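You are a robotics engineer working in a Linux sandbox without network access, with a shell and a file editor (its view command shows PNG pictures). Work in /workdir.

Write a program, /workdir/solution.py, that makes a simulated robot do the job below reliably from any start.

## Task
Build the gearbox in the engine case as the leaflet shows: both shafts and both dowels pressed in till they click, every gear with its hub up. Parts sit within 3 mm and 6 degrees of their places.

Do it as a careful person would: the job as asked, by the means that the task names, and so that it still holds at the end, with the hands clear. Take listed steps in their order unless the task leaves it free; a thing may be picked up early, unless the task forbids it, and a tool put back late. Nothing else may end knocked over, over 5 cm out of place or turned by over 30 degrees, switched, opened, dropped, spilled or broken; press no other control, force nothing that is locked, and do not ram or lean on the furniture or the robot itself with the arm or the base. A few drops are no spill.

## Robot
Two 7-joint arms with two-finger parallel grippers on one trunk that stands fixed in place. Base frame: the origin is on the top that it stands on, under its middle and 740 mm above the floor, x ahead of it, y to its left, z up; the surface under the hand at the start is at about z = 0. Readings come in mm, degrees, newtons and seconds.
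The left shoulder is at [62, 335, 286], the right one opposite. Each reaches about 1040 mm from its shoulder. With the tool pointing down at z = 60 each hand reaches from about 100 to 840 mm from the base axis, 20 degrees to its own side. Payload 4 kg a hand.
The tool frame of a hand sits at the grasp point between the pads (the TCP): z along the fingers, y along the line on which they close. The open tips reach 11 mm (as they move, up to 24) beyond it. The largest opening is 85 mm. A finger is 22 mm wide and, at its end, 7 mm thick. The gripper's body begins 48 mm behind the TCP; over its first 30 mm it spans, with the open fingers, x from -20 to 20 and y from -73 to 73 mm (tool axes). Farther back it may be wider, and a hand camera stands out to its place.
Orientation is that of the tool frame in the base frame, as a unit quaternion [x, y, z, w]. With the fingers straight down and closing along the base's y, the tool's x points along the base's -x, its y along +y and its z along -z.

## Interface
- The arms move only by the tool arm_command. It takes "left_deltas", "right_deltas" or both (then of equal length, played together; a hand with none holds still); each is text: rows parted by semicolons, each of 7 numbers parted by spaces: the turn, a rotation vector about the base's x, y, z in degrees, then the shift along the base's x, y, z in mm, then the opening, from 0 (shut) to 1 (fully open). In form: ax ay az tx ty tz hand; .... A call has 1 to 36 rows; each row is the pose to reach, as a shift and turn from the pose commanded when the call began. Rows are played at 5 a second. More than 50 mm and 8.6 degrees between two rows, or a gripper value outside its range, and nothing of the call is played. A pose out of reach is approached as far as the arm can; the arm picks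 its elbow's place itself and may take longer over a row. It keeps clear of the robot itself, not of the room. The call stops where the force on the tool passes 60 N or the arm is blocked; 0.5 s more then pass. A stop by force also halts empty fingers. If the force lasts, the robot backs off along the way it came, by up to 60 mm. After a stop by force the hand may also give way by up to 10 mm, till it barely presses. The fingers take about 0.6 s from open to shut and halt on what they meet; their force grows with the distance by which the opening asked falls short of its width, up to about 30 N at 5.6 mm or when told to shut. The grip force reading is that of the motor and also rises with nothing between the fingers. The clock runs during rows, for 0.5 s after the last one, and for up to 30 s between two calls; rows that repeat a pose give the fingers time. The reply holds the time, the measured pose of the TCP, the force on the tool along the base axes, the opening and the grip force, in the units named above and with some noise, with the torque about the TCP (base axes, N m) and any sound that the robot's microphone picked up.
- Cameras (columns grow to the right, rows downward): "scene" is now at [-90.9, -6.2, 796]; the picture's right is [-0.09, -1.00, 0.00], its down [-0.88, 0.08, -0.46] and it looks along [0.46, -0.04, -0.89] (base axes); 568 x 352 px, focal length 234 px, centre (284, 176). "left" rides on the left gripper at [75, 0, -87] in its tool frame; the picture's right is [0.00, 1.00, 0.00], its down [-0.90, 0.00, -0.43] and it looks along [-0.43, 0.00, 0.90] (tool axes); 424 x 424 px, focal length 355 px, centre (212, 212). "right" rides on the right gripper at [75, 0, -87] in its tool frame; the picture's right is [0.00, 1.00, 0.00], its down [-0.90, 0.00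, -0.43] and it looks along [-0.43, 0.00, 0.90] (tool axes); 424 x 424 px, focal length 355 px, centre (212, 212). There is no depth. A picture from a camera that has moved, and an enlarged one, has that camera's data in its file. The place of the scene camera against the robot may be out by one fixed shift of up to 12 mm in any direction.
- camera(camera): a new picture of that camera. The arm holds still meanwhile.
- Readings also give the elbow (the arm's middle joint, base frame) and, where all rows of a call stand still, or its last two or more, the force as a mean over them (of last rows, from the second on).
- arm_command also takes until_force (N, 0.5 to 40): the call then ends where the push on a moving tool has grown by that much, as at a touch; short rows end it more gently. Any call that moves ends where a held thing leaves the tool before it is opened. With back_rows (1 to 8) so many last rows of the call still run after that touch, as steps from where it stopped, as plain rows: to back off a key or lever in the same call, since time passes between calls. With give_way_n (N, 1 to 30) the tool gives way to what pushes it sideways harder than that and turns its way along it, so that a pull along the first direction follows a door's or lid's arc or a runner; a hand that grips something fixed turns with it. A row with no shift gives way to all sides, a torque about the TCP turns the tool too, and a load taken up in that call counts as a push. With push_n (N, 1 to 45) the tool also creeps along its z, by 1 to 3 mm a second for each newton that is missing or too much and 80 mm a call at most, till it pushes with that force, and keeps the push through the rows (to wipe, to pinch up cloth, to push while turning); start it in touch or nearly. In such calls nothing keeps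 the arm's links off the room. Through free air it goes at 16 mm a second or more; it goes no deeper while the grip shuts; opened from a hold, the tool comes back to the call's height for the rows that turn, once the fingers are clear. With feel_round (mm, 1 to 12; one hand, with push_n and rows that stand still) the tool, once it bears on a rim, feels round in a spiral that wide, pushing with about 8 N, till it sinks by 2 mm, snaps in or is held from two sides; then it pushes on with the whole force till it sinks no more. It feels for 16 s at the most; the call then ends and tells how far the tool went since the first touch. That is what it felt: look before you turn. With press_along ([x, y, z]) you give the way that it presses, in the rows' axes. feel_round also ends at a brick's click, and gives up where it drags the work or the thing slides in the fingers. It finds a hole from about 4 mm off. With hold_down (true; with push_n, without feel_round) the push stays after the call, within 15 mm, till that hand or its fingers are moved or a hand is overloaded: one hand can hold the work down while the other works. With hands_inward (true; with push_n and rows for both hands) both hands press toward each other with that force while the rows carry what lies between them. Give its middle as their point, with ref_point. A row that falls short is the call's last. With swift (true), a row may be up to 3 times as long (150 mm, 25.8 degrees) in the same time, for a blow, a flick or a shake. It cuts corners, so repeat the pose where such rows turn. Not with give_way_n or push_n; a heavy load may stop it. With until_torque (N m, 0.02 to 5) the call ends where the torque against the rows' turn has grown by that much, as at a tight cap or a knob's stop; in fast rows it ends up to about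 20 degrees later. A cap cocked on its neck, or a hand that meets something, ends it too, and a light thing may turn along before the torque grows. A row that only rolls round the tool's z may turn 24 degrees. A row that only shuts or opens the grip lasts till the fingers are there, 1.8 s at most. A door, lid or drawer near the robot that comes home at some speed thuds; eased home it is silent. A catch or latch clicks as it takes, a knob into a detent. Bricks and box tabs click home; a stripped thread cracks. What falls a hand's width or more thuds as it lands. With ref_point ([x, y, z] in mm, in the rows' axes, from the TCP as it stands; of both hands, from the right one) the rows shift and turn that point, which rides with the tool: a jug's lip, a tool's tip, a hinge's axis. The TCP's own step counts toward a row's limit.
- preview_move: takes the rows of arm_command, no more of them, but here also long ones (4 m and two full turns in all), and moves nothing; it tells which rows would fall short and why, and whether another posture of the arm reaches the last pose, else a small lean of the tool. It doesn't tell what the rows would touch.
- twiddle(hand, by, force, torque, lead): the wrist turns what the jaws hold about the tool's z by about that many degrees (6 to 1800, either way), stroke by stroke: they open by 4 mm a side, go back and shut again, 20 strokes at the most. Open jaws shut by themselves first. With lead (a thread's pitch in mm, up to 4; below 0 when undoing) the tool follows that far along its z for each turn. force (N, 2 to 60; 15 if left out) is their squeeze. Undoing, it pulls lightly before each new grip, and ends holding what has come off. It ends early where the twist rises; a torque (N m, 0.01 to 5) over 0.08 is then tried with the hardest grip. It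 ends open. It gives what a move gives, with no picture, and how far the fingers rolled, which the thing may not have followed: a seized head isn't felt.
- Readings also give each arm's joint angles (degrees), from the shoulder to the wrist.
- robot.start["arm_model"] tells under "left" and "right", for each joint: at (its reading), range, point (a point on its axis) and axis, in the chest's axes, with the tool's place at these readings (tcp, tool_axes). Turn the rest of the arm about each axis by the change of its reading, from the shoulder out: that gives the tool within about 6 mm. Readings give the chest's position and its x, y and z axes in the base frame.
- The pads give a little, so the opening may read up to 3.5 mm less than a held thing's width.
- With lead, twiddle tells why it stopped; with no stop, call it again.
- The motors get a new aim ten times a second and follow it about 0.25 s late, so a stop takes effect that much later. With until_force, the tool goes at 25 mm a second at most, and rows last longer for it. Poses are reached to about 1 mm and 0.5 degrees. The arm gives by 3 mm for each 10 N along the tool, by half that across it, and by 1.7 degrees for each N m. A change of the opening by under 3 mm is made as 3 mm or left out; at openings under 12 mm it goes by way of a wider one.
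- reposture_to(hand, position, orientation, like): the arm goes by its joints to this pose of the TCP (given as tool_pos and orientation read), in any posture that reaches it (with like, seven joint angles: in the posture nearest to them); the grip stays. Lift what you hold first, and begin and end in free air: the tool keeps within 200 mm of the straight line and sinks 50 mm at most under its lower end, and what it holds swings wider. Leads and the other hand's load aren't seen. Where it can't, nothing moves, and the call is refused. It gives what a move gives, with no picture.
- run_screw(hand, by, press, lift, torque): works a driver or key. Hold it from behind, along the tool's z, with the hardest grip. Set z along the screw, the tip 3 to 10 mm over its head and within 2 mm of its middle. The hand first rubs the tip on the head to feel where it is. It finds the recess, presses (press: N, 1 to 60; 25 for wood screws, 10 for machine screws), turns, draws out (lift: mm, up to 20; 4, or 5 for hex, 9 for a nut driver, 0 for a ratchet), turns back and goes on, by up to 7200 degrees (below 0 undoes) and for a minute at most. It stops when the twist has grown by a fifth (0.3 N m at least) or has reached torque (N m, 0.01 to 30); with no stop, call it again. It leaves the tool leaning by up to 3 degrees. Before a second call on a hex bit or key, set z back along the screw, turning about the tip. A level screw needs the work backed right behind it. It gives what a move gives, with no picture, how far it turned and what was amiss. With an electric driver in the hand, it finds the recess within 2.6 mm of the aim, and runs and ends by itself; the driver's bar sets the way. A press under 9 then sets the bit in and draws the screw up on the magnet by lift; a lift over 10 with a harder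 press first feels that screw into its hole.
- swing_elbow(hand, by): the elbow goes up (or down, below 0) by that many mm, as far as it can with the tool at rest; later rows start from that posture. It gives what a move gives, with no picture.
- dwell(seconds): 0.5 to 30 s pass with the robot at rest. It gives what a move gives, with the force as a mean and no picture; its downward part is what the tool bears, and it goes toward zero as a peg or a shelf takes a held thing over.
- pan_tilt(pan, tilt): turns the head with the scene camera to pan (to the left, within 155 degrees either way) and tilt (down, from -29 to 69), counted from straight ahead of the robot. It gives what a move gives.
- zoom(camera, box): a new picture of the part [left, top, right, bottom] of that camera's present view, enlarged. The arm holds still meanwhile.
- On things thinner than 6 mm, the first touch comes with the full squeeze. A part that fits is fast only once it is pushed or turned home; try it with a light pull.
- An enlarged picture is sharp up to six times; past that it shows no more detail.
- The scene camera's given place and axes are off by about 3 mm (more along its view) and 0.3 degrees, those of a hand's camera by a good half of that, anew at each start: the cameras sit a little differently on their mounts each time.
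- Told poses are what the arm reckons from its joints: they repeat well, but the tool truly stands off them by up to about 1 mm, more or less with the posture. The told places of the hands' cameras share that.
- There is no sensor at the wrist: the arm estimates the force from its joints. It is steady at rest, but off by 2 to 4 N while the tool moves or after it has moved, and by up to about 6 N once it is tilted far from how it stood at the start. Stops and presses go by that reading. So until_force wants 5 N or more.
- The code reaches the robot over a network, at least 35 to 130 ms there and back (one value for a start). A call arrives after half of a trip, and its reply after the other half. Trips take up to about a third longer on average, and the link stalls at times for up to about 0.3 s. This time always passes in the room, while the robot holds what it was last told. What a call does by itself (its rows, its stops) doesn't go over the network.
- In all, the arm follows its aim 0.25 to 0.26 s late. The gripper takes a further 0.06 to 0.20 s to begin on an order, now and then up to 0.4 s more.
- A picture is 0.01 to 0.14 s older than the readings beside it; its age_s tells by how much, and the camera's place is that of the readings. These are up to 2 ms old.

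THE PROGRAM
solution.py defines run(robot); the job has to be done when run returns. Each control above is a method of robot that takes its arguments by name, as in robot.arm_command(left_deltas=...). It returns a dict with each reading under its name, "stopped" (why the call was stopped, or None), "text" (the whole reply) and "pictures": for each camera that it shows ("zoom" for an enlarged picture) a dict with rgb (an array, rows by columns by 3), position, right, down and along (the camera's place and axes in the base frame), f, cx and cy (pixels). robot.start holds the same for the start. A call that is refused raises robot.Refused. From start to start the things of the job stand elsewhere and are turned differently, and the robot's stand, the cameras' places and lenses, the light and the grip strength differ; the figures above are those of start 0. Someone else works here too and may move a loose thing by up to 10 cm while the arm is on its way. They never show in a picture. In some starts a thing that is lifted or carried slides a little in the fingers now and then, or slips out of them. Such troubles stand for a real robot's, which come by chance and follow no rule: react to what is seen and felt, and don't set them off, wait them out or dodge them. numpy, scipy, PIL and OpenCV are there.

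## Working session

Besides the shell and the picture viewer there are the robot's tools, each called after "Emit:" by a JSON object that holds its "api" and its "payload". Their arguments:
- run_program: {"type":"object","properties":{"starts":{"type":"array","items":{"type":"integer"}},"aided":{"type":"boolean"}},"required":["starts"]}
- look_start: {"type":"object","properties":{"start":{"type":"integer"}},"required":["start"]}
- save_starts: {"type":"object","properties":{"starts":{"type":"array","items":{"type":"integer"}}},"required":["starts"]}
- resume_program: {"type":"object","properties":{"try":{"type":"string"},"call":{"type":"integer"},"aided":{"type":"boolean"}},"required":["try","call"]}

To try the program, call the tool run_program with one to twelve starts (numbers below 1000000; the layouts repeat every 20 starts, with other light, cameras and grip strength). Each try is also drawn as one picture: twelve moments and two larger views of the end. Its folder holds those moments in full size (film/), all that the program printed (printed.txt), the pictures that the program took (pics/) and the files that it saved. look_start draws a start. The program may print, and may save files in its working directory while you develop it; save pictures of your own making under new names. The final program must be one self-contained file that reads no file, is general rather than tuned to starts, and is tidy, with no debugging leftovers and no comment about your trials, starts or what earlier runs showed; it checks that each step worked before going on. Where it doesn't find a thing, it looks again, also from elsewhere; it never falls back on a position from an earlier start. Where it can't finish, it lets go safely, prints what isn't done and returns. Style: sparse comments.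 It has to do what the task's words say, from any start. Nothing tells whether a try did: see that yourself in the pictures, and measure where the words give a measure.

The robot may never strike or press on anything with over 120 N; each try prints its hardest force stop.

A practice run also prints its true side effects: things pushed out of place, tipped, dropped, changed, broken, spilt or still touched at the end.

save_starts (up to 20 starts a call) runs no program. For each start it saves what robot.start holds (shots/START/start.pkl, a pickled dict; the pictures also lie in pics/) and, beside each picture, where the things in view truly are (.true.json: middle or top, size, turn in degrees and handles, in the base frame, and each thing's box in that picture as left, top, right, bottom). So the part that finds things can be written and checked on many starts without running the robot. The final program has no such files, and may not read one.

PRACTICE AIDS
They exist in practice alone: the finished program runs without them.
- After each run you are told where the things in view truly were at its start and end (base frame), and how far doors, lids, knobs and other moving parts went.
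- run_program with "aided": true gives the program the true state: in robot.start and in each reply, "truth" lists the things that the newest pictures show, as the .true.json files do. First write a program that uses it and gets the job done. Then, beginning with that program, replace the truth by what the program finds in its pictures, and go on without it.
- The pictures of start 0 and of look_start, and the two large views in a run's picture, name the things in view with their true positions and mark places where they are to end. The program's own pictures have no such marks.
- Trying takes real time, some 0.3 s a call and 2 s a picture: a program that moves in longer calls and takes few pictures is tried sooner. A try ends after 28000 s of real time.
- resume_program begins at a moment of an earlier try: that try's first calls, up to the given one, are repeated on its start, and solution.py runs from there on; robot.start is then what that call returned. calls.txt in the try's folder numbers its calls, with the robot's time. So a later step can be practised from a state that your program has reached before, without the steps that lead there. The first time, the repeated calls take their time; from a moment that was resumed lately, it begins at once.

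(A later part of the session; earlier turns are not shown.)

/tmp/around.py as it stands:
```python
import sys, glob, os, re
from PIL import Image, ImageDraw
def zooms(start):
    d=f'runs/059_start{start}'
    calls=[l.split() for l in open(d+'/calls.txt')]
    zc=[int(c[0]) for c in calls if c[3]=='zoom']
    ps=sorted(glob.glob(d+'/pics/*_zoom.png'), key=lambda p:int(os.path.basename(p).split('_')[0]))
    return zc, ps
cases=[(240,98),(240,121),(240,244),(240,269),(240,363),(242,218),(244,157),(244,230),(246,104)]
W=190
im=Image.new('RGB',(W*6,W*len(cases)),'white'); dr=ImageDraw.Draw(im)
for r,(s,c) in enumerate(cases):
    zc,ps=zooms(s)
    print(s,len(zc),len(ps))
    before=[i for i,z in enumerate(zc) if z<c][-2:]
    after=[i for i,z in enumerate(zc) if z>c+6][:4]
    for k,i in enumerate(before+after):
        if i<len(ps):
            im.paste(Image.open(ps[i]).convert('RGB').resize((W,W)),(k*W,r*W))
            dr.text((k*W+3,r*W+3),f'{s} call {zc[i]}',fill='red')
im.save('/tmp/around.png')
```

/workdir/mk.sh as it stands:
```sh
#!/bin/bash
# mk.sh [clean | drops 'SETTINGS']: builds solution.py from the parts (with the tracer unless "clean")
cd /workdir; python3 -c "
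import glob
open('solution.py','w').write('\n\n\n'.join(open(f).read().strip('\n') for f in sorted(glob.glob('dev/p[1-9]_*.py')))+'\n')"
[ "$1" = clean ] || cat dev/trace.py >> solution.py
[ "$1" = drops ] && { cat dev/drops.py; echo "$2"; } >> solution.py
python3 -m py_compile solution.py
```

Emit:
{"api": "resume_program", "payload": {"try": "082_start257", "call": 345, "aided": true}}

```text
start 257: the program ran to its end; ended at 567 s after 3 calls; force stops 0; side effects: none; picture: runs/089_start257/film.png
truly, at the start (base frame, mm): largest silver gear middle [196.0, 332.0, 15.0], turned -67.0 degrees; small black gear middle [387.0, -125.0, 20.0], turned -11.0 degrees; large silver gear middle [449.0, 409.0, 20.0], turned 75.0 degrees; middle black gear middle [245.0, -266.0, 20.0], turned -80.0 degrees; small silver gear middle [447.0, 172.0, 20.0], turned -84.0 degrees; large black gear middle [202.0, -105.0, 14.0], turned 71.0 degrees; smallest silver gear middle [242.0, 217.0, 20.0], turned 98.0 degrees; bronze bush middle [360.0, -254.0, 18.0], turned 88.0 degrees; black main shaft middle [440.0, -130.0, 71.0], turned -90.0 degrees; silver countershaft middle [440.0, -190.0, 71.0], turned -90.0 degrees; hollow dowel middle [392.0, -166.0, 17.0], turned -10.0 degrees; hollow dowel middle [468.0, -52.0, 17.0], turned 104.0 degrees; gearbox leaflet middle [609.0, 140.0, 133.0], turned -92.0 degrees; left engine case middle [321.0, 60.0, 27.0], turned -90.0 degrees; gearbox parts board middle [350.0, 60.0, 15.0], turned -90.0 degrees; orange shop t-shirt middle [407.0, 633.0, 44.0], its own corners (two of the hem, then the upper outer ends) [[399.0, 727.0, 3.0], [426.0, 623.0, 2.0], [279.0, 714.0, 12.0], [467.0, 702.0, 1.0]], the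 middle of its top edge [375.0, 523.0, 5.0], 12% lying open
truly, at the end (base frame, mm): largest silver gear middle [325.0, -3.0, 44.0], turned -82.0 degrees; small black gear middle [325.0, 38.0, 60.0], turned -24.0 degrees; large silver gear middle [325.0, -3.0, 60.0], turned -6.0 degrees; middle black gear middle [325.0, 38.0, 76.0], turned -95.0 degrees; small silver gear middle [325.0, -3.0, 76.0], turned -129.0 degrees; large black gear middle [326.0, 38.0, 92.0], turned 160.0 degrees; smallest silver gear middle [325.0, -3.0, 92.0], turned 98.0 degrees; bronze bush middle [325.0, -3.0, 105.0], turned 57.0 degrees; black main shaft middle [325.0, 38.0, 75.0], turned -41.0 degrees; silver countershaft middle [325.0, -3.0, 75.0], turned -95.0 degrees; hollow dowel middle [291.0, 147.0, 41.0], turned 97.0 degrees; hollow dowel middle [368.0, -36.0, 41.0], turned 6.0 degrees; orange shop t-shirt middle [407.0, 633.0, 44.0], its own corners (two of the hem, then the upper outer ends) [[399.0, 727.0, 3.0], [426.0, 623.0, 2.0], [279.0, 714.0, 12.0], [467.0, 702.0, 1.0]], the middle of its top edge [375.0, 523.0, 5.0], 12% lying open
12 largest silver [0, -41, 44] t0; small black ge [0, 0, 60] t0; large silver g [0, -41, 60] t0; middle black g [0, 0, 76] t0; small silver g [0, -41, 76] t0; large black ge [1, 0, 92] t0; smallest silve [0, -41, 92] t0; bronze bush [0, -41, 105] t0; black main sha [0, 0, 75] t0; silver counter [0, -41, 75] t0; hollow dowel [-34, 109, 41] t0; hollow dowel [43, -74, 41] t180
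```

Emit:
{"api": "resume_program", "payload": {"try": "082_start259", "call": 364, "aided": true}}

```text
start 259: the program ran to its end; ended at 645 s after 3 calls; force stops 0; side effects: none; picture: runs/090_start259/film.png
truly, at the start (base frame, mm): largest silver gear middle [208.0, 175.0, 20.0], turned -15.0 degrees; small black gear middle [446.0, -137.0, 8.0], turned 51.0 degrees; large silver gear middle [253.0, 274.0, 20.0], turned 116.0 degrees; middle black gear middle [191.0, -313.0, 20.0], turned -18.0 degrees; small silver gear middle [354.0, 164.0, 20.0], turned 73.0 degrees; large black gear middle [134.0, -133.0, 8.0], turned 170.0 degrees; smallest silver gear middle [142.0, 252.0, 8.0], turned 105.0 degrees; bronze bush middle [418.0, -365.0, 18.0], turned 115.0 degrees; black main shaft middle [390.0, -230.0, 71.0], turned -90.0 degrees; silver countershaft middle [390.0, -290.0, 71.0], turned -90.0 degrees; hollow dowel middle [407.0, -164.0, 17.0], turned 49.0 degrees; hollow dowel middle [444.0, 122.0, 5.0], turned -107.0 degrees; gearbox leaflet middle [575.0, -40.0, 133.0], turned -90.0 degrees; gearbox parts board middle [300.0, -40.0, 15.0], turned -90.0 degrees; left engine case middle [271.0, -40.0, 27.0], turned -90.0 degrees
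truly, at the end (base frame, mm): largest silver gear middle [275.0, -103.0, 44.0], turned -9.0 degrees; small black gear middle [275.0, -62.0, 60.0], turned 4.0 degrees; large silver gear middle [275.0, -103.0, 60.0], turned 145.0 degrees; middle black gear middle [275.0, -61.0, 76.0], turned 42.0 degrees; small silver gear middle [276.0, -103.0, 76.0], turned 27.0 degrees; large black gear middle [275.0, -61.0, 92.0], turned -115.0 degrees; smallest silver gear middle [276.0, -103.0, 92.0], turned 30.0 degrees; bronze bush middle [275.0, -103.0, 105.0], turned 115.0 degrees; black main shaft middle [275.0, -62.0, 75.0], turned -62.0 degrees; silver countershaft middle [275.0, -103.0, 75.0], turned -45.0 degrees; hollow dowel middle [241.0, 47.0, 41.0], turned 21.0 degrees; hollow dowel middle [318.0, -136.0, 41.0], turned -108.0 degrees; orange shop t-shirt middle [357.0, 533.0, 44.0], its own corners (two of the hem, then the upper outer ends) [[349.0, 627.0, 3.0], [376.0, 523.0, 2.0], [229.0, 614.0, 12.0], [417.0, 602.0, 1.0]], the middle of its top edge [326.0, 423.0, 5.0], 12% lying open
12 largest silver [0, -41, 44] t0; small black ge [0, 0, 60] t0; large silver g [0, -41, 60] t0; middle black g [0, 1, 76] t0; small silver g [1, -41, 76] t0; large black ge [0, 1, 92] t0; smallest silve [1, -41, 92] t0; bronze bush [0, -41, 105] t0; black main sha [0, 0, 75] t0; silver counter [0, -41, 75] t0; hollow dowel [-34, 109, 41] t180; hollow dowel [43, -74, 41] t180
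```

Emit:
{"api": "resume_program", "payload": {"try": "082_start260", "call": 328, "aided": true}}

```text
start 260: the program ran to its end; ended at 553 s after 3 calls; force stops 0; side effects: none; picture: runs/091_start260/film.png
truly, at the start (base frame, mm): largest silver gear middle [201.0, 300.0, 15.0], turned 144.0 degrees; small black gear middle [457.0, -138.0, 20.0], turned -168.0 degrees; large silver gear middle [341.0, 234.0, 20.0], turned -17.0 degrees; middle black gear middle [275.0, -330.0, 20.0], turned -90.0 degrees; small silver gear middle [441.0, 57.0, 20.0], turned 95.0 degrees; large black gear middle [200.0, -289.0, 14.0], turned -86.0 degrees; smallest silver gear middle [233.0, 156.0, 20.0], turned 115.0 degrees; bronze bush middle [297.0, -425.0, 6.0], turned 160.0 degrees; black main shaft middle [440.0, -230.0, 71.0], turned -90.0 degrees; silver countershaft middle [440.0, -290.0, 71.0], turned -90.0 degrees; hollow dowel middle [500.0, 59.0, 5.0], turned 135.0 degrees; hollow dowel middle [420.0, -115.0, 17.0], turned -4.0 degrees; gearbox leaflet middle [625.0, -40.0, 133.0], turned -90.0 degrees; left engine case middle [321.0, -40.0, 27.0], turned -90.0 degrees; gearbox parts board middle [350.0, -40.0, 15.0], turned -90.0 degrees
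truly, at the end (base frame, mm): largest silver gear middle [325.0, -103.0, 44.0], turned 108.0 degrees; small black gear middle [325.0, -62.0, 60.0], turned 180.0 degrees; large silver gear middle [325.0, -103.0, 60.0], turned -94.0 degrees; middle black gear middle [325.0, -62.0, 76.0], turned 39.0 degrees; small silver gear middle [325.0, -103.0, 76.0], turned 50.0 degrees; large black gear middle [325.0, -62.0, 92.0], turned -41.0 degrees; smallest silver gear middle [325.0, -103.0, 92.0], turned 101.0 degrees; bronze bush middle [325.0, -103.0, 105.0], turned 159.0 degrees; black main shaft middle [325.0, -62.0, 75.0], turned -46.0 degrees; silver countershaft middle [325.0, -103.0, 75.0], turned -45.0 degrees; hollow dowel middle [368.0, -136.0, 41.0], turned -119.0 degrees; hollow dowel middle [291.0, 47.0, 41.0], turned 89.0 degrees; orange shop t-shirt middle [408.0, 533.0, 44.0], its own corners (two of the hem, then the upper outer ends) [[400.0, 627.0, 3.0], [426.0, 523.0, 2.0], [279.0, 614.0, 12.0], [467.0, 602.0, 1.0]], the middle of its top edge [376.0, 423.0, 5.0], 12% lying open
12 largest silver [0, -41, 44] t0; small black ge [0, 0, 60] t0; large silver g [0, -41, 60] t0; middle black g [0, 0, 76] t0; small silver g [0, -41, 76] t0; large black ge [0, 0, 92] t0; smallest silve [0, -41, 92] t0; bronze bush [0, -41, 105] t180; black main sha [0, 0, 75] t0; silver counter [0, -41, 75] t0; hollow dowel [43, -74, 41] t180; hollow dowel [-34, 109, 41] t180
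```

Emit:
{"api": "resume_program", "payload": {"try": "082_start261", "call": 326, "aided": true}}

```text
refused: call: 1 to 325 in that try
```

Emit:
{"api": "resume_program", "payload": {"try": "082_start264", "call": 363, "aided": true}}

```text
start 264: the program ran to its end; ended at 648 s after 3 calls; force stops 0; side effects: none; picture: runs/092_start264/film.png
truly, at the start (base frame, mm): largest silver gear middle [235.0, 286.0, 20.0], turned -122.0 degrees; small black gear middle [449.0, 34.0, 20.0], turned 32.0 degrees; large silver gear middle [430.0, 296.0, 20.0], turned -16.0 degrees; middle black gear middle [183.0, -326.0, 8.0], turned 73.0 degrees; small silver gear middle [469.0, 101.0, 20.0], turned 113.0 degrees; large black gear middle [199.0, -107.0, 14.0], turned -139.0 degrees; smallest silver gear middle [191.0, 185.0, 8.0], turned -30.0 degrees; bronze bush middle [203.0, -418.0, 6.0], turned 160.0 degrees; black main shaft middle [440.0, -230.0, 71.0], turned -90.0 degrees; silver countershaft middle [440.0, -290.0, 71.0], turned -90.0 degrees; hollow dowel middle [310.0, 118.0, 17.0], turned 146.0 degrees; hollow dowel middle [501.0, 177.0, 5.0], turned 177.0 degrees; left engine case middle [321.0, -40.0, 27.0], turned -90.0 degrees; gearbox parts board middle [350.0, -40.0, 15.0], turned -90.0 degrees; gearbox leaflet middle [621.0, 4.0, 133.0], turned -87.0 degrees
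truly, at the end (base frame, mm): largest silver gear middle [325.0, -103.0, 44.0], turned -154.0 degrees; small black gear middle [325.0, -62.0, 60.0], turned 36.0 degrees; large silver gear middle [325.0, -103.0, 60.0], turned -121.0 degrees; middle black gear middle [325.0, -62.0, 76.0], turned 118.0 degrees; small silver gear middle [325.0, -103.0, 76.0], turned 52.0 degrees; large black gear middle [325.0, -62.0, 92.0], turned -51.0 degrees; smallest silver gear middle [325.0, -103.0, 92.0], turned -104.0 degrees; bronze bush middle [325.0, -103.0, 105.0], turned 126.0 degrees; black main shaft middle [325.0, -62.0, 75.0], turned -45.0 degrees; silver countershaft middle [325.0, -103.0, 75.0], turned -48.0 degrees; hollow dowel middle [368.0, -136.0, 41.0], turned 74.0 degrees; hollow dowel middle [291.0, 47.0, 41.0], turned -113.0 degrees; orange shop t-shirt middle [408.0, 533.0, 44.0], its own corners (two of the hem, then the upper outer ends) [[400.0, 627.0, 3.0], [426.0, 523.0, 2.0], [279.0, 614.0, 12.0], [467.0, 602.0, 1.0]], the middle of its top edge [376.0, 423.0, 5.0], 12% lying open
12 largest silver [0, -41, 44] t0; small black ge [0, 0, 60] t0; large silver g [0, -41, 60] t0; small silver g [0, -41, 76] t0; large black ge [0, 0, 92] t0; smallest silve [0, -41, 92] t0; black main sha [0, 0, 75] t0; silver counter [0, -41, 75] t0; hollow dowel [43, -74, 41] t0; hollow dowel [-34, 109, 41] t0; middle black g [0, 0, 76] t0; bronze bush [0, -41, 105] t0
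```

Emit:
{"api": "resume_program", "payload": {"try": "082_start265", "call": 335, "aided": true}}

```text
start 265: the program ran to its end; ended at 603 s after 3 calls; force stops 0; side effects: none; picture: runs/093_start265/film.png
truly, at the start (base frame, mm): largest silver gear middle [144.0, 133.0, 14.0], turned -160.0 degrees; small black gear middle [306.0, -141.0, 20.0], turned -180.0 degrees; large silver gear middle [394.0, 325.0, 20.0], turned 13.0 degrees; middle black gear middle [162.0, -321.0, 16.0], turned 68.0 degrees; small silver gear middle [390.0, -100.0, 20.0], turned -51.0 degrees; large black gear middle [150.0, -91.0, 14.0], turned 67.0 degrees; smallest silver gear middle [159.0, 214.0, 15.0], turned 48.0 degrees; bronze bush middle [243.0, -380.0, 6.0], turned -27.0 degrees; black main shaft middle [390.0, -180.0, 71.0], turned -90.0 degrees; silver countershaft middle [390.0, -240.0, 71.0], turned -90.0 degrees; hollow dowel middle [373.0, 134.0, 18.0], turned 75.0 degrees; gearbox leaflet middle [558.0, 21.0, 133.0], turned -94.0 degrees; gearbox parts board middle [300.0, 10.0, 15.0], turned -90.0 degrees; left engine case middle [271.0, 10.0, 27.0], turned -90.0 degrees
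truly, at the end (base frame, mm): largest silver gear middle [275.0, -53.0, 44.0], turned 171.0 degrees; small black gear middle [275.0, -12.0, 60.0], turned -153.0 degrees; large silver gear middle [275.0, -53.0, 60.0], turned 63.0 degrees; middle black gear middle [275.0, -12.0, 76.0], turned 95.0 degrees; small silver gear middle [275.0, -53.0, 76.0], turned -51.0 degrees; large black gear middle [275.0, -12.0, 92.0], turned -174.0 degrees; smallest silver gear middle [276.0, -53.0, 92.0], turned -31.0 degrees; bronze bush middle [275.0, -53.0, 105.0], turned -43.0 degrees; black main shaft middle [275.0, -12.0, 75.0], turned -60.0 degrees; silver countershaft middle [275.0, -53.0, 75.0], turned -45.0 degrees; hollow dowel middle [318.0, -86.0, 41.0], turned -23.0 degrees; hollow dowel middle [241.0, 97.0, 41.0], turned -107.0 degrees; orange shop t-shirt middle [357.0, 583.0, 44.0], its own corners (two of the hem, then the upper outer ends) [[349.0, 677.0, 3.0], [376.0, 573.0, 2.0], [229.0, 664.0, 12.0], [417.0, 652.0, 1.0]], the middle of its top edge [326.0, 473.0, 5.0], 12% lying open
12 largest silver [0, -41, 44] t0; small black ge [0, 0, 60] t0; large silver g [0, -41, 60] t0; small silver g [0, -41, 76] t0; large black ge [0, 0, 92] t0; smallest silve [1, -41, 92] t0; bronze bush [0, -41, 105] t0; black main sha [0, 0, 75] t0; silver counter [0, -41, 75] t0; hollow dowel [43, -74, 41] t180; middle black g [0, 0, 76] t0; hollow dowel [-34, 109, 41] t180
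```

Emit:
{"api": "resume_program", "payload": {"try": "082_start261", "call": 325, "aided": true}}

```text
start 261: the program ran to its end; ended at 569 s after 3 calls; force stops 0; side effects: none; picture: runs/094_start261/film.png
truly, at the start (base frame, mm): largest silver gear middle [223.0, 175.0, 20.0], turned -74.0 degrees; small black gear middle [384.0, -223.0, 20.0], turned -66.0 degrees; large silver gear middle [427.0, 305.0, 20.0], turned 36.0 degrees; middle black gear middle [185.0, -326.0, 8.0], turned -21.0 degrees; small silver gear middle [475.0, 84.0, 20.0], turned -78.0 degrees; large black gear middle [180.0, -84.0, 8.0], turned 13.0 degrees; smallest silver gear middle [269.0, 288.0, 20.0], turned -101.0 degrees; bronze bush middle [245.0, -422.0, 6.0], turned -161.0 degrees; black main shaft middle [440.0, -230.0, 71.0], turned -90.0 degrees; silver countershaft middle [440.0, -290.0, 71.0], turned -90.0 degrees; hollow dowel middle [461.0, -137.0, 17.0], turned 101.0 degrees; hollow dowel middle [424.0, -31.0, 18.0], turned -73.0 degrees; left engine case middle [321.0, -40.0, 27.0], turned -90.0 degrees; gearbox parts board middle [350.0, -40.0, 15.0], turned -90.0 degrees; gearbox leaflet middle [618.0, -31.0, 133.0], turned -90.0 degrees
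truly, at the end (base frame, mm): largest silver gear middle [325.0, -103.0, 44.0], turned -117.0 degrees; small black gear middle [325.0, -62.0, 60.0], turned -96.0 degrees; large silver gear middle [325.0, -103.0, 60.0], turned -15.0 degrees; middle black gear middle [325.0, -62.0, 76.0], turned 54.0 degrees; small silver gear middle [325.0, -103.0, 76.0], turned -123.0 degrees; large black gear middle [325.0, -62.0, 92.0], turned -62.0 degrees; smallest silver gear middle [325.0, -103.0, 92.0], turned -72.0 degrees; bronze bush middle [325.0, -103.0, 105.0], turned -147.0 degrees; black main shaft middle [325.0, -62.0, 75.0], turned -30.0 degrees; silver countershaft middle [325.0, -103.0, 75.0], turned -105.0 degrees; hollow dowel middle [368.0, -136.0, 41.0], turned 122.0 degrees; hollow dowel middle [291.0, 47.0, 41.0], turned 137.0 degrees; orange shop t-shirt middle [408.0, 533.0, 44.0], its own corners (two of the hem, then the upper outer ends) [[400.0, 627.0, 3.0], [426.0, 523.0, 2.0], [279.0, 614.0, 12.0], [467.0, 602.0, 1.0]], the middle of its top edge [376.0, 423.0, 5.0], 12% lying open
12 largest silver [0, -41, 44] t0; small black ge [0, 0, 60] t0; large silver g [0, -41, 60] t0; small silver g [0, -41, 76] t0; large black ge [0, 0, 92] t0; smallest silve [0, -41, 92] t0; bronze bush [0, -41, 105] t0; black main sha [0, 0, 75] t0; silver counter [0, -41, 75] t0; hollow dowel [43, -74, 41] t180; hollow dowel [-34, 109, 41] t0; middle black g [0, 0, 76] t0
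```

```bash
cd /workdir; for p in "249 44" "249 120" "250 255" "255 261" "256 156" "257 102" "264 156"; do set -- $p; echo "== $1 $2"; sed -n "$(($2-14)),$(($2))p" runs/082_start$1/calls.txt | awk '{printf "%s:%s(%s) ", $1,substr($4,1,5),$2}'; echo; done; sed -i 's/059_start/082_start/; s/^cases=.*/cases=[(249,44),(249,120),(250,255),(255,261),(256,156),(257,102),(264,156)]/; s#/tmp/around.png#/tmp/around2.png#' /tmp/around.py; python3 /tmp/around.py >/dev/null
```

```text
== 249 44
30:arm_c(57.6) 31:arm_c(59.0) 32:arm_c(60.9) 33:arm_c(62.0) 34:arm_c(64.4) 35:arm_c(65.7) 36:zoom(65.8) 37:arm_c(67.1) 38:arm_c(68.4) 39:arm_c(73.2) 40:arm_c(74.4) 41:repos(77.8) 42:repos(81.0) 43:arm_c(82.1) 44:pan_t(83.2) 
== 249 120
106:arm_c(184.1) 107:arm_c(185.3) 108:arm_c(187.1) 109:zoom(187.3) 110:arm_c(190.5) 111:zoom(190.6) 112:arm_c(194.0) 113:arm_c(195.2) 114:zoom(195.3) 115:arm_c(196.6) 116:arm_c(197.7) 117:repos(200.4) 118:repos(202.9) 119:arm_c(203.9) 120:pan_t(205.1) 
== 250 255
241:repos(430.1) 242:arm_c(431.2) 243:zoom(431.3) 244:repos(435.9) 245:arm_c(437.1) 246:arm_c(438.2) 247:zoom(438.3) 248:arm_c(439.9) 249:arm_c(441.3) 250:arm_c(442.9) 251:arm_c(444.3) 252:repos(447.7) 253:repos(450.9) 254:arm_c(451.9) 255:pan_t(452.9) 
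== 255 261
247:repos(427.6) 248:repos(430.9) 249:repos(434.2) 250:arm_c(435.4) 251:zoom(435.5) 252:repos(440.2) 253:repos(443.7) 254:arm_c(445.0) 255:arm_c(446.2) 256:zoom(446.2) 257:arm_c(447.5) 258:arm_c(448.5) 259:repos(452.5) 260:arm_c(453.4) 261:pan_t(454.5) 
== 256 156
142:arm_c(253.4) 143:zoom(253.5) 144:repos(257.2) 145:arm_c(258.6) 146:zoom(258.7) 147:arm_c(261.5) 148:arm_c(262.7) 149:zoom(262.8) 150:arm_c(264.1) 151:arm_c(265.2) 152:repos(268.0) 153:repos(270.4) 154:repos(273.7) 155:arm_c(274.8) 156:pan_t(275.9) 
== 257 102
88:arm_c(154.6) 89:repos(157.5) 90:arm_c(158.5) 91:zoom(158.5) 92:arm_c(161.4) 93:arm_c(162.5) 94:zoom(162.6) 95:arm_c(164.4) 96:arm_c(165.7) 97:arm_c(167.5) 98:arm_c(169.2) 99:arm_c(170.5) 100:repos(173.2) 101:arm_c(174.2) 102:pan_t(175.2) 
== 264 156
142:zoom(245.6) 143:arm_c(248.2) 144:arm_c(249.4) 145:zoom(249.5) 146:arm_c(251.5) 147:arm_c(252.9) 148:arm_c(254.7) 149:arm_c(256.3) 150:repos(258.4) 151:arm_c(259.6) 152:repos(263.2) 153:repos(266.6) 154:repos(270.0) 155:arm_c(271.0) 156:pan_t(272.1) 
```

View /tmp/around2.png

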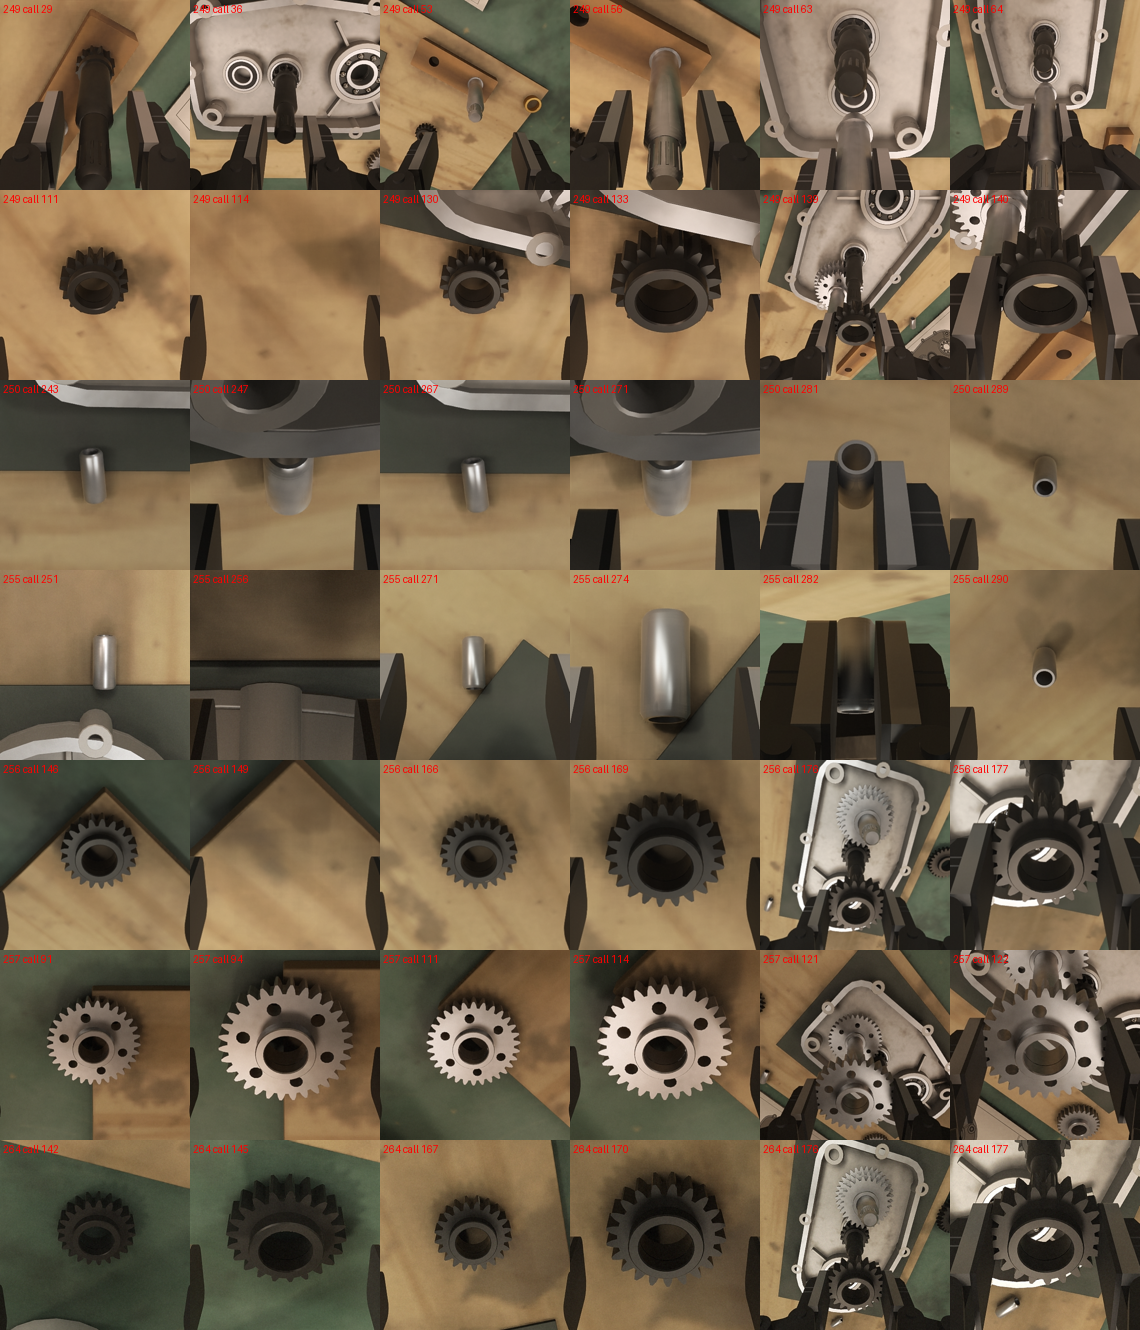

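```bash
cd /workdir; cat > solution.py <<'EOF'
import re
def run(robot):
    s = robot.start
    print('REPLY stopped:', s['stopped'], '| widths', s.get('left_width'), s.get('right_width'), '|', re.findall(r'heard[^\n]*', s['text']))
EOF
sed -n 26,44p runs/082_start249/calls.txt
```

```text
26 47.2 s zoom
27 53.7 s arm_command
28 55.7 s arm_command
29 55.9 s zoom
30 57.6 s arm_command
31 59.0 s arm_command
32 60.9 s arm_command
33 62.0 s arm_command
34 64.4 s arm_command
35 65.7 s arm_command
36 65.8 s zoom
37 67.1 s arm_command
38 68.4 s arm_command
39 73.2 s arm_command
40 74.4 s arm_command
41 77.8 s reposture_to
42 81.0 s reposture_to
43 82.1 s arm_command
44 83.2 s pan_tilt
```

Emit:
{"api": "resume_program", "payload": {"try": "082_start249", "call": 34}}

```text
start 249: the program ran to its end; ended at 64 s after 0 calls; force stops 0; side effects: gb main is still touched; picture: runs/095_start249/film.png
truly, at the start (base frame, mm): largest silver gear middle [199.0, 174.0, 15.0], turned -164.0 degrees; small black gear middle [328.0, -264.0, 20.0], turned 144.0 degrees; large silver gear middle [369.0, 290.0, 20.0], turned 35.0 degrees; middle black gear middle [199.0, -371.0, 8.0], turned -20.0 degrees; small silver gear middle [449.0, 67.0, 20.0], turned 7.0 degrees; large black gear middle [184.0, -36.0, 8.0], turned 155.0 degrees; smallest silver gear middle [209.0, 294.0, 15.0], turned 32.0 degrees; bronze bush middle [452.0, -379.0, 18.0], turned 115.0 degrees; black main shaft middle [440.0, -230.0, 71.0], turned -90.0 degrees; silver countershaft middle [440.0, -290.0, 71.0], turned -90.0 degrees; hollow dowel middle [410.0, 125.0, 17.0], turned -168.0 degrees; hollow dowel middle [479.0, -125.0, 17.0], turned -140.0 degrees; gearbox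 leaflet middle [613.0, -43.0, 133.0], turned -89.0 degrees; left engine case middle [321.0, -40.0, 27.0], turned -90.0 degrees; gearbox parts board middle [350.0, -40.0, 15.0], turned -90.0 degrees
truly, at the end (base frame, mm): largest silver gear middle [199.0, 174.0, 15.0], turned -164.0 degrees; small black gear middle [328.0, -264.0, 20.0], turned 144.0 degrees; large silver gear middle [369.0, 290.0, 20.0], turned 35.0 degrees; middle black gear middle [199.0, -371.0, 8.0], turned -20.0 degrees; small silver gear middle [449.0, 67.0, 20.0], turned 7.0 degrees; large black gear middle [184.0, -36.0, 8.0], turned 155.0 degrees; smallest silver gear middle [209.0, 294.0, 15.0], turned 32.0 degrees; black main shaft middle [325.0, -62.0, 97.0], turned -35.0 degrees; silver countershaft middle [440.0, -290.0, 71.0], turned -90.0 degrees; hollow dowel middle [410.0, 125.0, 17.0], turned -168.0 degrees; hollow dowel middle [479.0, -125.0, 17.0], turned -140.0 degrees; left engine case middle [321.0, -40.0, 27.0], turned -90.0 degrees; gearbox parts board middle [350.0, -40.0, 15.0], turned -90.0 degrees; gearbox leaflet middle [613.0, -43.0, 133.0], turned -89.0 degrees; orange shop t-shirt middle [408.0, 533.0, 44.0], its own corners (two of the hem, then the upper outer ends) [[400.0, 627.0, 3.0], [426.0, 523.0, 2.0], [279.0, 614.0, 12.0], [467.0, 602.0, 1.0]], the middle of its top edge [376.0, 423.0, 5.0], 12% lying open
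REPLY stopped: None | widths 85.2 11.5 | []
```

Emit:
{"api": "resume_program", "payload": {"try": "082_start249", "call": 39}}

```text
start 249: the program ran to its end; ended at 73 s after 0 calls; force stops 0; side effects: gb main is still touched; picture: runs/096_start249/film.png
truly, at the start (base frame, mm): largest silver gear middle [199.0, 174.0, 15.0], turned -164.0 degrees; small black gear middle [328.0, -264.0, 20.0], turned 144.0 degrees; large silver gear middle [369.0, 290.0, 20.0], turned 35.0 degrees; middle black gear middle [199.0, -371.0, 8.0], turned -20.0 degrees; small silver gear middle [449.0, 67.0, 20.0], turned 7.0 degrees; large black gear middle [184.0, -36.0, 8.0], turned 155.0 degrees; smallest silver gear middle [209.0, 294.0, 15.0], turned 32.0 degrees; bronze bush middle [452.0, -379.0, 18.0], turned 115.0 degrees; black main shaft middle [440.0, -230.0, 71.0], turned -90.0 degrees; silver countershaft middle [440.0, -290.0, 71.0], turned -90.0 degrees; hollow dowel middle [410.0, 125.0, 17.0], turned -168.0 degrees; hollow dowel middle [479.0, -125.0, 17.0], turned -140.0 degrees; gearbox leaflet middle [613.0, -43.0, 133.0], turned -89.0 degrees; left engine case middle [321.0, -40.0, 27.0], turned -90.0 degrees; gearbox parts board middle [350.0, -40.0, 15.0], turned -90.0 degrees
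truly, at the end (base frame, mm): largest silver gear middle [199.0, 174.0, 15.0], turned -164.0 degrees; small black gear middle [328.0, -264.0, 20.0], turned 144.0 degrees; large silver gear middle [369.0, 290.0, 20.0], turned 35.0 degrees; middle black gear middle [199.0, -371.0, 8.0], turned -20.0 degrees; small silver gear middle [449.0, 67.0, 20.0], turned 7.0 degrees; large black gear middle [184.0, -36.0, 8.0], turned 155.0 degrees; smallest silver gear middle [209.0, 294.0, 15.0], turned 32.0 degrees; black main shaft middle [325.0, -62.0, 75.0], turned -24.0 degrees; silver countershaft middle [440.0, -290.0, 71.0], turned -90.0 degrees; hollow dowel middle [479.0, -125.0, 17.0], turned -140.0 degrees; left engine case middle [321.0, -40.0, 27.0], turned -90.0 degrees; gearbox parts board middle [350.0, -40.0, 15.0], turned -90.0 degrees; gearbox leaflet middle [613.0, -43.0, 133.0], turned -89.0 degrees; orange shop t-shirt middle [408.0, 533.0, 44.0], its own corners (two of the hem, then the upper outer ends) [[400.0, 627.0, 3.0], [426.0, 523.0, 2.0], [279.0, 614.0, 12.0], [467.0, 602.0, 1.0]], the middle of its top edge [376.0, 423.0, 5.0], 12% lying open
REPLY stopped: None | widths 85.2 0.0 | ['heard: snap']
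```

Emit:
{"api": "resume_program", "payload": {"try": "082_start250", "call": 250}}

```text
start 250: the program ran to its end; ended at 443 s after 0 calls; force stops 0; side effects: none; picture: runs/097_start250/film.png
truly, at the start (base frame, mm): largest silver gear middle [194.0, 416.0, 14.0], turned -166.0 degrees; small black gear middle [366.0, -44.0, 20.0], turned 77.0 degrees; large silver gear middle [367.0, 342.0, 20.0], turned 32.0 degrees; middle black gear middle [177.0, -195.0, 8.0], turned -22.0 degrees; small silver gear middle [467.0, 8.0, 20.0], turned 98.0 degrees; large black gear middle [197.0, 84.0, 8.0], turned 83.0 degrees; smallest silver gear middle [183.0, 323.0, 8.0], turned -14.0 degrees; bronze bush middle [298.0, -233.0, 18.0], turned 85.0 degrees; black main shaft middle [440.0, -80.0, 71.0], turned -90.0 degrees; silver countershaft middle [440.0, -140.0, 71.0], turned -90.0 degrees; hollow dowel middle [416.0, 24.0, 19.0], turned -85.0 degrees; hollow dowel middle [507.0, 175.0, 5.0], turned -47.0 degrees; left engine case middle [321.0, 110.0, 27.0], turned -90.0 degrees; gearbox parts board middle [350.0, 110.0, 15.0], turned -90.0 degrees; gearbox leaflet middle [625.0, 110.0, 133.0], turned -90.0 degrees; orange shop t-shirt middle [407.0, 683.0, 44.0], its own corners (two of the hem, then the upper outer ends) [[399.0, 777.0, 3.0], [426.0, 673.0, 2.0], [278.0, 764.0, 12.0], [467.0, 752.0, 1.0]], the middle of its top edge [375.0, 573.0, 5.0], 12% lying open
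truly, at the end (base frame, mm): largest silver gear middle [325.0, 47.0, 44.0], turned 135.0 degrees; large silver gear middle [325.0, 47.0, 60.0], turned -58.0 degrees; small silver gear middle [325.0, 47.0, 76.0], turned 113.0 degrees; large black gear middle [325.0, 88.0, 92.0], turned 169.0 degrees; smallest silver gear middle [325.0, 47.0, 92.0], turned 45.0 degrees; black main shaft middle [325.0, 88.0, 75.0], turned -45.0 degrees; gearbox parts board middle [350.0, 110.0, 15.0], turned -90.0 degrees; left engine case middle [321.0, 110.0, 27.0], turned -90.0 degrees; gearbox leaflet middle [625.0, 110.0, 133.0], turned -90.0 degrees
REPLY stopped: None | widths 9.9 72.4 | []
```

Emit:
{"api": "resume_program", "payload": {"try": "082_start257", "call": 98}}

```text
start 257: the program ran to its end; ended at 169 s after 0 calls; force stops 0; side effects: none; picture: runs/098_start257/film.png
truly, at the start (base frame, mm): largest silver gear middle [196.0, 332.0, 15.0], turned -67.0 degrees; small black gear middle [387.0, -125.0, 20.0], turned -11.0 degrees; large silver gear middle [449.0, 409.0, 20.0], turned 75.0 degrees; middle black gear middle [245.0, -266.0, 20.0], turned -80.0 degrees; small silver gear middle [447.0, 172.0, 20.0], turned -84.0 degrees; large black gear middle [202.0, -105.0, 14.0], turned 71.0 degrees; smallest silver gear middle [242.0, 217.0, 20.0], turned 98.0 degrees; bronze bush middle [360.0, -254.0, 18.0], turned 88.0 degrees; black main shaft middle [440.0, -130.0, 71.0], turned -90.0 degrees; silver countershaft middle [440.0, -190.0, 71.0], turned -90.0 degrees; hollow dowel middle [392.0, -166.0, 17.0], turned -10.0 degrees; hollow dowel middle [468.0, -52.0, 17.0], turned 104.0 degrees; gearbox leaflet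 middle [609.0, 140.0, 133.0], turned -92.0 degrees; left engine case middle [321.0, 60.0, 27.0], turned -90.0 degrees; gearbox parts board middle [350.0, 60.0, 15.0], turned -90.0 degrees; orange shop t-shirt middle [407.0, 633.0, 44.0], its own corners (two of the hem, then the upper outer ends) [[399.0, 727.0, 3.0], [426.0, 623.0, 2.0], [279.0, 714.0, 12.0], [467.0, 702.0, 1.0]], the middle of its top edge [375.0, 523.0, 5.0], 12% lying open
truly, at the end (base frame, mm): largest silver gear middle [325.0, -3.0, 44.0], turned -82.0 degrees; small black gear middle [387.0, -125.0, 20.0], turned -11.0 degrees; large silver gear middle [450.0, 409.0, 20.0], turned 82.0 degrees; middle black gear middle [245.0, -266.0, 20.0], turned -80.0 degrees; small silver gear middle [447.0, 172.0, 20.0], turned -84.0 degrees; large black gear middle [202.0, -105.0, 14.0], turned 71.0 degrees; smallest silver gear middle [242.0, 217.0, 20.0], turned 98.0 degrees; bronze bush middle [360.0, -254.0, 18.0], turned 88.0 degrees; black main shaft middle [325.0, 38.0, 75.0], turned -41.0 degrees; silver countershaft middle [325.0, -3.0, 75.0], turned -95.0 degrees; orange shop t-shirt middle [407.0, 633.0, 44.0], its own corners (two of the hem, then the upper outer ends) [[399.0, 727.0, 3.0], [426.0, 623.0, 2.0], [279.0, 714.0, 12.0], [467.0, 702.0, 1.0]], the middle of its top edge [375.0, 523.0, 5.0], 12% lying open; gearbox leaflet middle [609.0, 140.0, 133.0], turned -92.0 degrees; gearbox parts board middle [350.0, 60.0, 15.0], turned -90.0 degrees; left engine case middle [321.0, 60.0, 27.0], turned -90.0 degrees
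REPLY stopped: stopped in row 5 (left hand): the held thing left the tool; the commanded pose is now the measured one | widths 37.4 72.2 | ['heard: thud']
```

Emit:
{"api": "resume_program", "payload": {"try": "082_start264", "call": 150}}

```text
start 264: the program ran to its end; ended at 258 s after 0 calls; force stops 0; side effects: none; picture: runs/099_start264/film.png
truly, at the start (base frame, mm): largest silver gear middle [235.0, 286.0, 20.0], turned -122.0 degrees; small black gear middle [449.0, 34.0, 20.0], turned 32.0 degrees; large silver gear middle [430.0, 296.0, 20.0], turned -16.0 degrees; middle black gear middle [183.0, -326.0, 8.0], turned 73.0 degrees; small silver gear middle [469.0, 101.0, 20.0], turned 113.0 degrees; large black gear middle [199.0, -107.0, 14.0], turned -139.0 degrees; smallest silver gear middle [191.0, 185.0, 8.0], turned -30.0 degrees; bronze bush middle [203.0, -418.0, 6.0], turned 160.0 degrees; black main shaft middle [440.0, -230.0, 71.0], turned -90.0 degrees; silver countershaft middle [440.0, -290.0, 71.0], turned -90.0 degrees; hollow dowel middle [310.0, 118.0, 17.0], turned 146.0 degrees; hollow dowel middle [501.0, 177.0, 5.0], turned 177.0 degrees; left engine case middle [321.0, -40.0, 27.0], turned -90.0 degrees; gearbox parts board middle [350.0, -40.0, 15.0], turned -90.0 degrees; gearbox leaflet middle [621.0, 4.0, 133.0], turned -87.0 degrees
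truly, at the end (base frame, mm): largest silver gear middle [325.0, -103.0, 44.0], turned -154.0 degrees; small black gear middle [325.0, -62.0, 60.0], turned 36.0 degrees; large silver gear middle [325.0, -103.0, 60.0], turned -121.0 degrees; middle black gear middle [269.0, -243.0, 20.0], turned 88.0 degrees; small silver gear middle [325.0, -103.0, 76.0], turned 52.0 degrees; large black gear middle [199.0, -107.0, 14.0], turned -139.0 degrees; smallest silver gear middle [191.0, 185.0, 8.0], turned -30.0 degrees; bronze bush middle [203.0, -418.0, 6.0], turned 160.0 degrees; black main shaft middle [325.0, -62.0, 75.0], turned -45.0 degrees; silver countershaft middle [325.0, -103.0, 75.0], turned -48.0 degrees; hollow dowel middle [310.0, 118.0, 17.0], turned 146.0 degrees; hollow dowel middle [501.0, 177.0, 5.0], turned 177.0 degrees; left engine case middle [321.0, -40.0, 27.0], turned -90.0 degrees; gearbox parts board middle [350.0, -40.0, 15.0], turned -90.0 degrees; gearbox leaflet middle [621.0, 4.0, 133.0], turned -87.0 degrees
REPLY stopped: stopped (left hand): the held thing left the tool; the commanded pose is now the measured one | widths 0.0 73.3 | ['heard: thud']
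```

```bash
cd /workdir; ./mk.sh clean; md5sum solution.py; ls dev/p*; grep -n "Slipped\|load_width" dev/p*.py; sed -n '/^class Arm/,$p' $(grep -l "^class Arm" dev/p*.py)
```

```text
fafbd73e20d9eb2fab67fe3fd53af6cd  solution.py
dev/p1_geom.py
dev/p2_shapes.py
dev/p3_vision.py
dev/p4_arm.py
dev/p5_bench.py
dev/p6_plan.py
dev/p7_job.py
dev/p4_arm.py:40:class Slipped(Trouble):
dev/p4_arm.py:53:        self.load = self.hold = self.load_width = None
dev/p4_arm.py:84:        if self.load and (self.width < self.load_width - 3.5 or 'left the' in (self.stopped or '')):
dev/p4_arm.py:87:            raise Slipped(f'the {part.name} slipped out')
dev/p7_job.py:314:        arm.load, arm.hold, arm.load_width = part, squared(shape, arm.pose.inverse() @ part.pose), arm.width
dev/p7_job.py:472:                if past.count(str(error)) > 4 and not isinstance(error, Slipped):
class Arm:
    def __init__(self, robot, side):
        self.robot, self.side = robot, side
        self.sign = 1 if side == 'left' else -1
        self.mirror = np.diag([1.0, self.sign, 1.0])
        joints = np.array(robot.start['arm_model'][side]['point']) + robot.start['chest position']
        self.shoulder = np.r_[joints[0, :2], joints[1, 2]]
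        self.rest = Pose(self.mirror @ [150, 475, 280], tool_axes(20 * self.sign))
        self.opening = OPENING
        self.load = self.hold = self.load_width = None
        self.clicks = 0
        self.read(robot.start)
        self.aim = self.pose
        self.lens = Picture.of(robot.start['pictures'][side])
        self.lens.pose = self.pose.inverse() @ self.lens.pose
        self.calibrate()

    def calibrate(self):
        """Corrects the camera's place on the hand by where it sees the open pads."""
        view = self.lens.warped(np.zeros(3), self.lens.pose.axis, 2, (90, 45))
        rough = [fit for depth in range(-12, 13, 2)
                 for fit in sweep(view, PADS, Z * PADS.height / 2 + depth * view.pose.axis, [np.eye(3)])]
        fit = max((refine(self.lens, PADS, guess.pose, [3, 3, 3, .1, .1, .2]) for guess in rough), key=score_of)
        if fit.score > .7:
            self.lens.pose = self.lens.pose.shifted(-fit.pose.p)

    def read(self, reply):
        self.pose = Pose(np.array(reply[self.side + '_tool_pos'], float),
                         Rotation.from_quat(reply[self.side + '_orientation']).as_matrix())
        self.joints = np.array(reply[self.side + '_joint angles'])
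        self.width = reply[self.side + '_width']
        self.force = np.linalg.norm(reply[self.side + '_ft_force'])
        self.stopped = reply.get('stopped')
        heard = ' '.join(line for line in reply.get('text', '').splitlines() if line.startswith('heard'))
        self.clicks += heard.count('snap') - heard.count('pop')
        if self.load:
            self.load.pose = self.pose @ self.hold
        return reply

    def check_load(self):
        if self.load and (self.width < self.load_width - 3.5 or 'left the' in (self.stopped or '')):
            part, self.load = self.load, None
            part.pose, part.lost_at = None, np.r_[self.pose.p[:2], 16]
            raise Slipped(f'the {part.name} slipped out')

    def carried(self):
        return self.hold.at(self.load.shape.hull) if self.load else np.zeros((0, 3))

    def sagged(self):
        """The load, also as far down as it may yet slide in the fingers."""
        if not self.load or not isinstance(self.load.shape, Shaft):
            return self.carried()
        room = self.load.shape.step - self.hold.local(Z * tip_depth(self.width))[2]
        return np.vstack([self.carried(), self.carried() - self.hold.axis * np.clip(room - 8, 0, 36)])

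    def posture(self, pose, like=None):
        """Elbow-up joint angles for a tool pose, or None if it lies too near a limit."""
        wrist = self.mirror @ (pose.p - HAND * pose.axis - self.shoulder)
        reach = np.linalg.norm(wrist)
        if not 256 < reach < 712:
            return None
        rise = np.arccos((UPPER_ARM ** 2 + reach ** 2 - FOREARM ** 2) / (2 * UPPER_ARM * reach))
        lean = 90 - np.degrees(np.arcsin(wrist[2] / reach) + rise)
        bend = np.degrees(np.arccos((reach ** 2 - UPPER_ARM ** 2 - FOREARM ** 2) / (2 * UPPER_ARM * FOREARM)))
        forearm = turn(Z, bearing(wrist)) @ turn(Y, lean + bend)
        rest = forearm.T @ self.mirror @ pose.R @ self.mirror @ turn(Z, 180)
        twist = bearing(rest[:, 2])
        if abs(twist) > 125 if like is None else abs(twist - like[4]) > 90:
            twist -= np.copysign(180, twist)
        rest = turn(Z, -twist) @ rest
        tip = np.degrees(np.arctan2(rest[0, 2], rest[2, 2]))
        roll = np.degrees(np.arctan2(rest[1, 0], rest[1, 1]))
        if abs(tip) > 108 or abs(roll) > 160 or abs(bearing(wrist)) > 110:
            return None
        return np.array([-bearing(wrist), lean, 0, bend, twist, tip, roll])

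    def forward(self, q):
        """Tool pose and elbow position of a posture."""
        upper = turn(Z, -q[0]) @ turn(Y, q[1])
        fore = upper @ turn(Z, q[2]) @ turn(Y, q[3])
        hand = fore @ turn(Z, q[4]) @ turn(Y, q[5]) @ turn(Z, q[6] + 180)
        elbow = self.shoulder + self.mirror @ upper[:, 2] * UPPER_ARM
        tcp = elbow + self.mirror @ (fore[:, 2] * FOREARM + hand[:, 2] * HAND)
        return Pose(tcp, self.mirror @ hand @ self.mirror), elbow

    def play(self, poses, **options):
        """Sends the poses as rows and keeps track of the commanded pose. Tells whether the last was reached."""
        for first in range(0, len(poses), 30):
            batch = poses[first:first + 30]
            rows = [np.r_[Rotation.from_matrix(pose.R @ self.aim.R.T).as_rotvec(degrees=True),
                          pose.p - self.aim.p, self.opening / OPENING] for pose in batch]
            text = ';'.join(' '.join('%.4f' % v for v in row) for row in rows)
            self.read(self.robot.arm_command(**{self.side + '_deltas': text}, **options))
            if not self.stopped and 'push_n' not in options:
                self.aim = batch[-1]
            elif "row's line" in (self.stopped or ''):
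                way = unit(batch[-1].p - self.aim.p)
                self.aim = Pose(self.aim.p + way * (way @ (self.pose.p - self.aim.p)), batch[-1].R)
            else:
                self.aim = self.pose
            self.check_load()
            if self.stopped:
                return False
        return True

    def line(self, goal, step=30.0):
        return between(self.aim, goal, step)

    def move(self, goal, step=30.0):
        if self.play(self.line(goal, step) + [goal]) and not near(self.pose, goal, 2, 2) and self.force < 8:
            self.aim = self.pose
            self.play(self.line(goal, step) + [goal])
        if self.stopped or not near(self.pose, goal, 5, 5):
            raise Trouble(f'the {self.side} arm did not arrive: {self.stopped}')

    def feel(self, goal, force=8, step=4.0):
        """Moves till it touches something; tells whether it got there."""
        return self.play(self.line(goal, step), until_force=force)

    def grip(self, opening):
        self.opening = min(opening, OPENING)
        if opening:
            self.load = None
        self.play([self.aim] * 2)

    def settle(self, q):
        """Goes to a posture by a move of the joints."""
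        pose = self.forward(q)[0]
        try:
            self.read(self.robot.reposture_to(hand=self.side, position=pose.p.tolist(), like=q.tolist(),
                                              orientation=Rotation.from_matrix(pose.R).as_quat().tolist()))
            self.aim = self.pose if self.stopped else pose
            self.check_load()
        except self.robot.Refused:
            way = [self.aim] + [self.forward(joints)[0] for joints in np.linspace(self.joints, q, 7)[1:]]
            self.play([row for a, b in zip(way, way[1:]) for row in between(a, b, 30)])
        if self.stopped:
            raise Trouble(f'the {self.side} arm did not arrive: {self.stopped}')

    def wake(self):
        """From the start to the resting place, with the elbow coming up where there is no shelf above it."""
        clear = Pose(self.mirror @ [320, 330, 230], tool_axes(180 + 40 * self.sign))
        self.move(self.aim.shifted(Z * min(240 - self.aim.p[2], 0)))
        self.move(clear)
        self.read(self.robot.swing_elbow(hand=self.side, by=200))
        self.settle(self.posture(clear))
        self.move(Pose(self.mirror @ [290, 400, 230], tool_axes(-50 * self.sign)))
        self.settle(self.posture(self.rest))

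    def look(self, point, half):
        """An enlarged picture of +-half mm round a point, with the fingers masked."""
        local, size = self.pose.local(point), np.array(self.lens.rgb.shape[1::-1])
        reach = np.clip(half * self.lens.density(local), size.min() / 12, size.min() / 2)
        corner = np.clip(self.lens.project(local) - reach, 0, size - 2 * reach)
        reply = self.robot.zoom(camera=self.side, box=np.r_[corner, corner + 2 * reach].tolist())
        picture = Picture.of(reply['pictures']['zoom'])
        picture.pose = self.pose @ self.lens.pose
        pad, links = finger(self.width)
        knuckle = np.vstack([pad[pad[:, 2] == pad[:, 2].min()], block((-15, 15), (12, 30), (-62, -58))])
        for body, side in product((pad, links, knuckle), (1, -1)):
            picture.hide(self.pose.at(body * [1, side, 1]))
        return picture
```

```bash
cd /workdir; sed -n '/^class Shaft/,/^class [A-RT-Z]/p' $(grep -l "^class Shaft" dev/p*.py); grep -n "Shaft(" dev/p*.py
```

```text
class Shaft(Shape):
    height, width = 110.0, 16.4
    grip_level = 44.0

    def __init__(self, radius, journal, collar, step, widest):
        self.radius, self.journal, self.collar, self.step, self.widest = radius, journal, collar, step, widest
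        self.hull = np.vstack(self.pieces())

    def pieces(self):
        return [cylinder(6, 0, self.height), cylinder(self.radius, 16, self.step),
                cylinder(self.widest, 14, self.collar)]

    def waists(self):
        body = [(level, self.width) for level in np.linspace(self.collar + 13, self.step - 13, 3)]
        return [(1, 2 * self.journal), *body, (self.step + 13, 12)]

    def above(self, level):
        return np.vstack([cylinder(6.5, level, self.height), cylinder(8.7, level, max(level, self.step))])

    def contour(self, eye):
        toward = unit(eye * [1, 1, 0] + 1e-6)
        if unit(eye - Z * self.height / 2)[2] < .65:
            return self.side_view(eye, toward)
        rows = [sides(self.radius, self.collar + 5, self.step - 2, eye, 1.5),
                sides(6, self.step + 6, self.height - 2, eye),
                ring(10, self.collar, facing=toward), ring(self.radius, self.collar, facing=toward),
                ring(6.5, self.step, facing=toward)]
        return np.vstack(rows + [ring(4.5, self.height)] * int(eye[2] > self.height))

    def side_view(self, eye, toward):
        sections = [(self.journal, 2, 12), (self.widest, 16, min(self.collar, 26)), (10, 27, self.collar),
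                    (self.radius, self.collar + 2, self.step - 3), (6, self.step + 2, self.height - 2)]
        edges = [(self.journal - 1.3, 0, eye[2] < 0), (10, 13.5, False), (10, self.collar, False),
                 (4.5, self.height, eye[2] > self.height)]
        arcs = [ring(radius, z, facing=-toward if open_end else toward, least=.4) for radius, z, open_end in edges]
        return np.vstack([sides(*section, eye) for section in sections] + arcs)

    def attitudes(self):
        return [tilts(9, 0), lying(4, 360), *(tilts(4, tilt, tilt) for tilt in (30, 45, 60, 75, 105, 120))]


class Outline(Shape):
dev/p2_shapes.py:183:class Shaft(Shape):
dev/p2_shapes.py:273:MAIN_SHAFT, COUNTERSHAFT = Shaft(8.2, 5.8, 32, 79, 12), Shaft(8.4, 7.4, 16, 94, 10)
```

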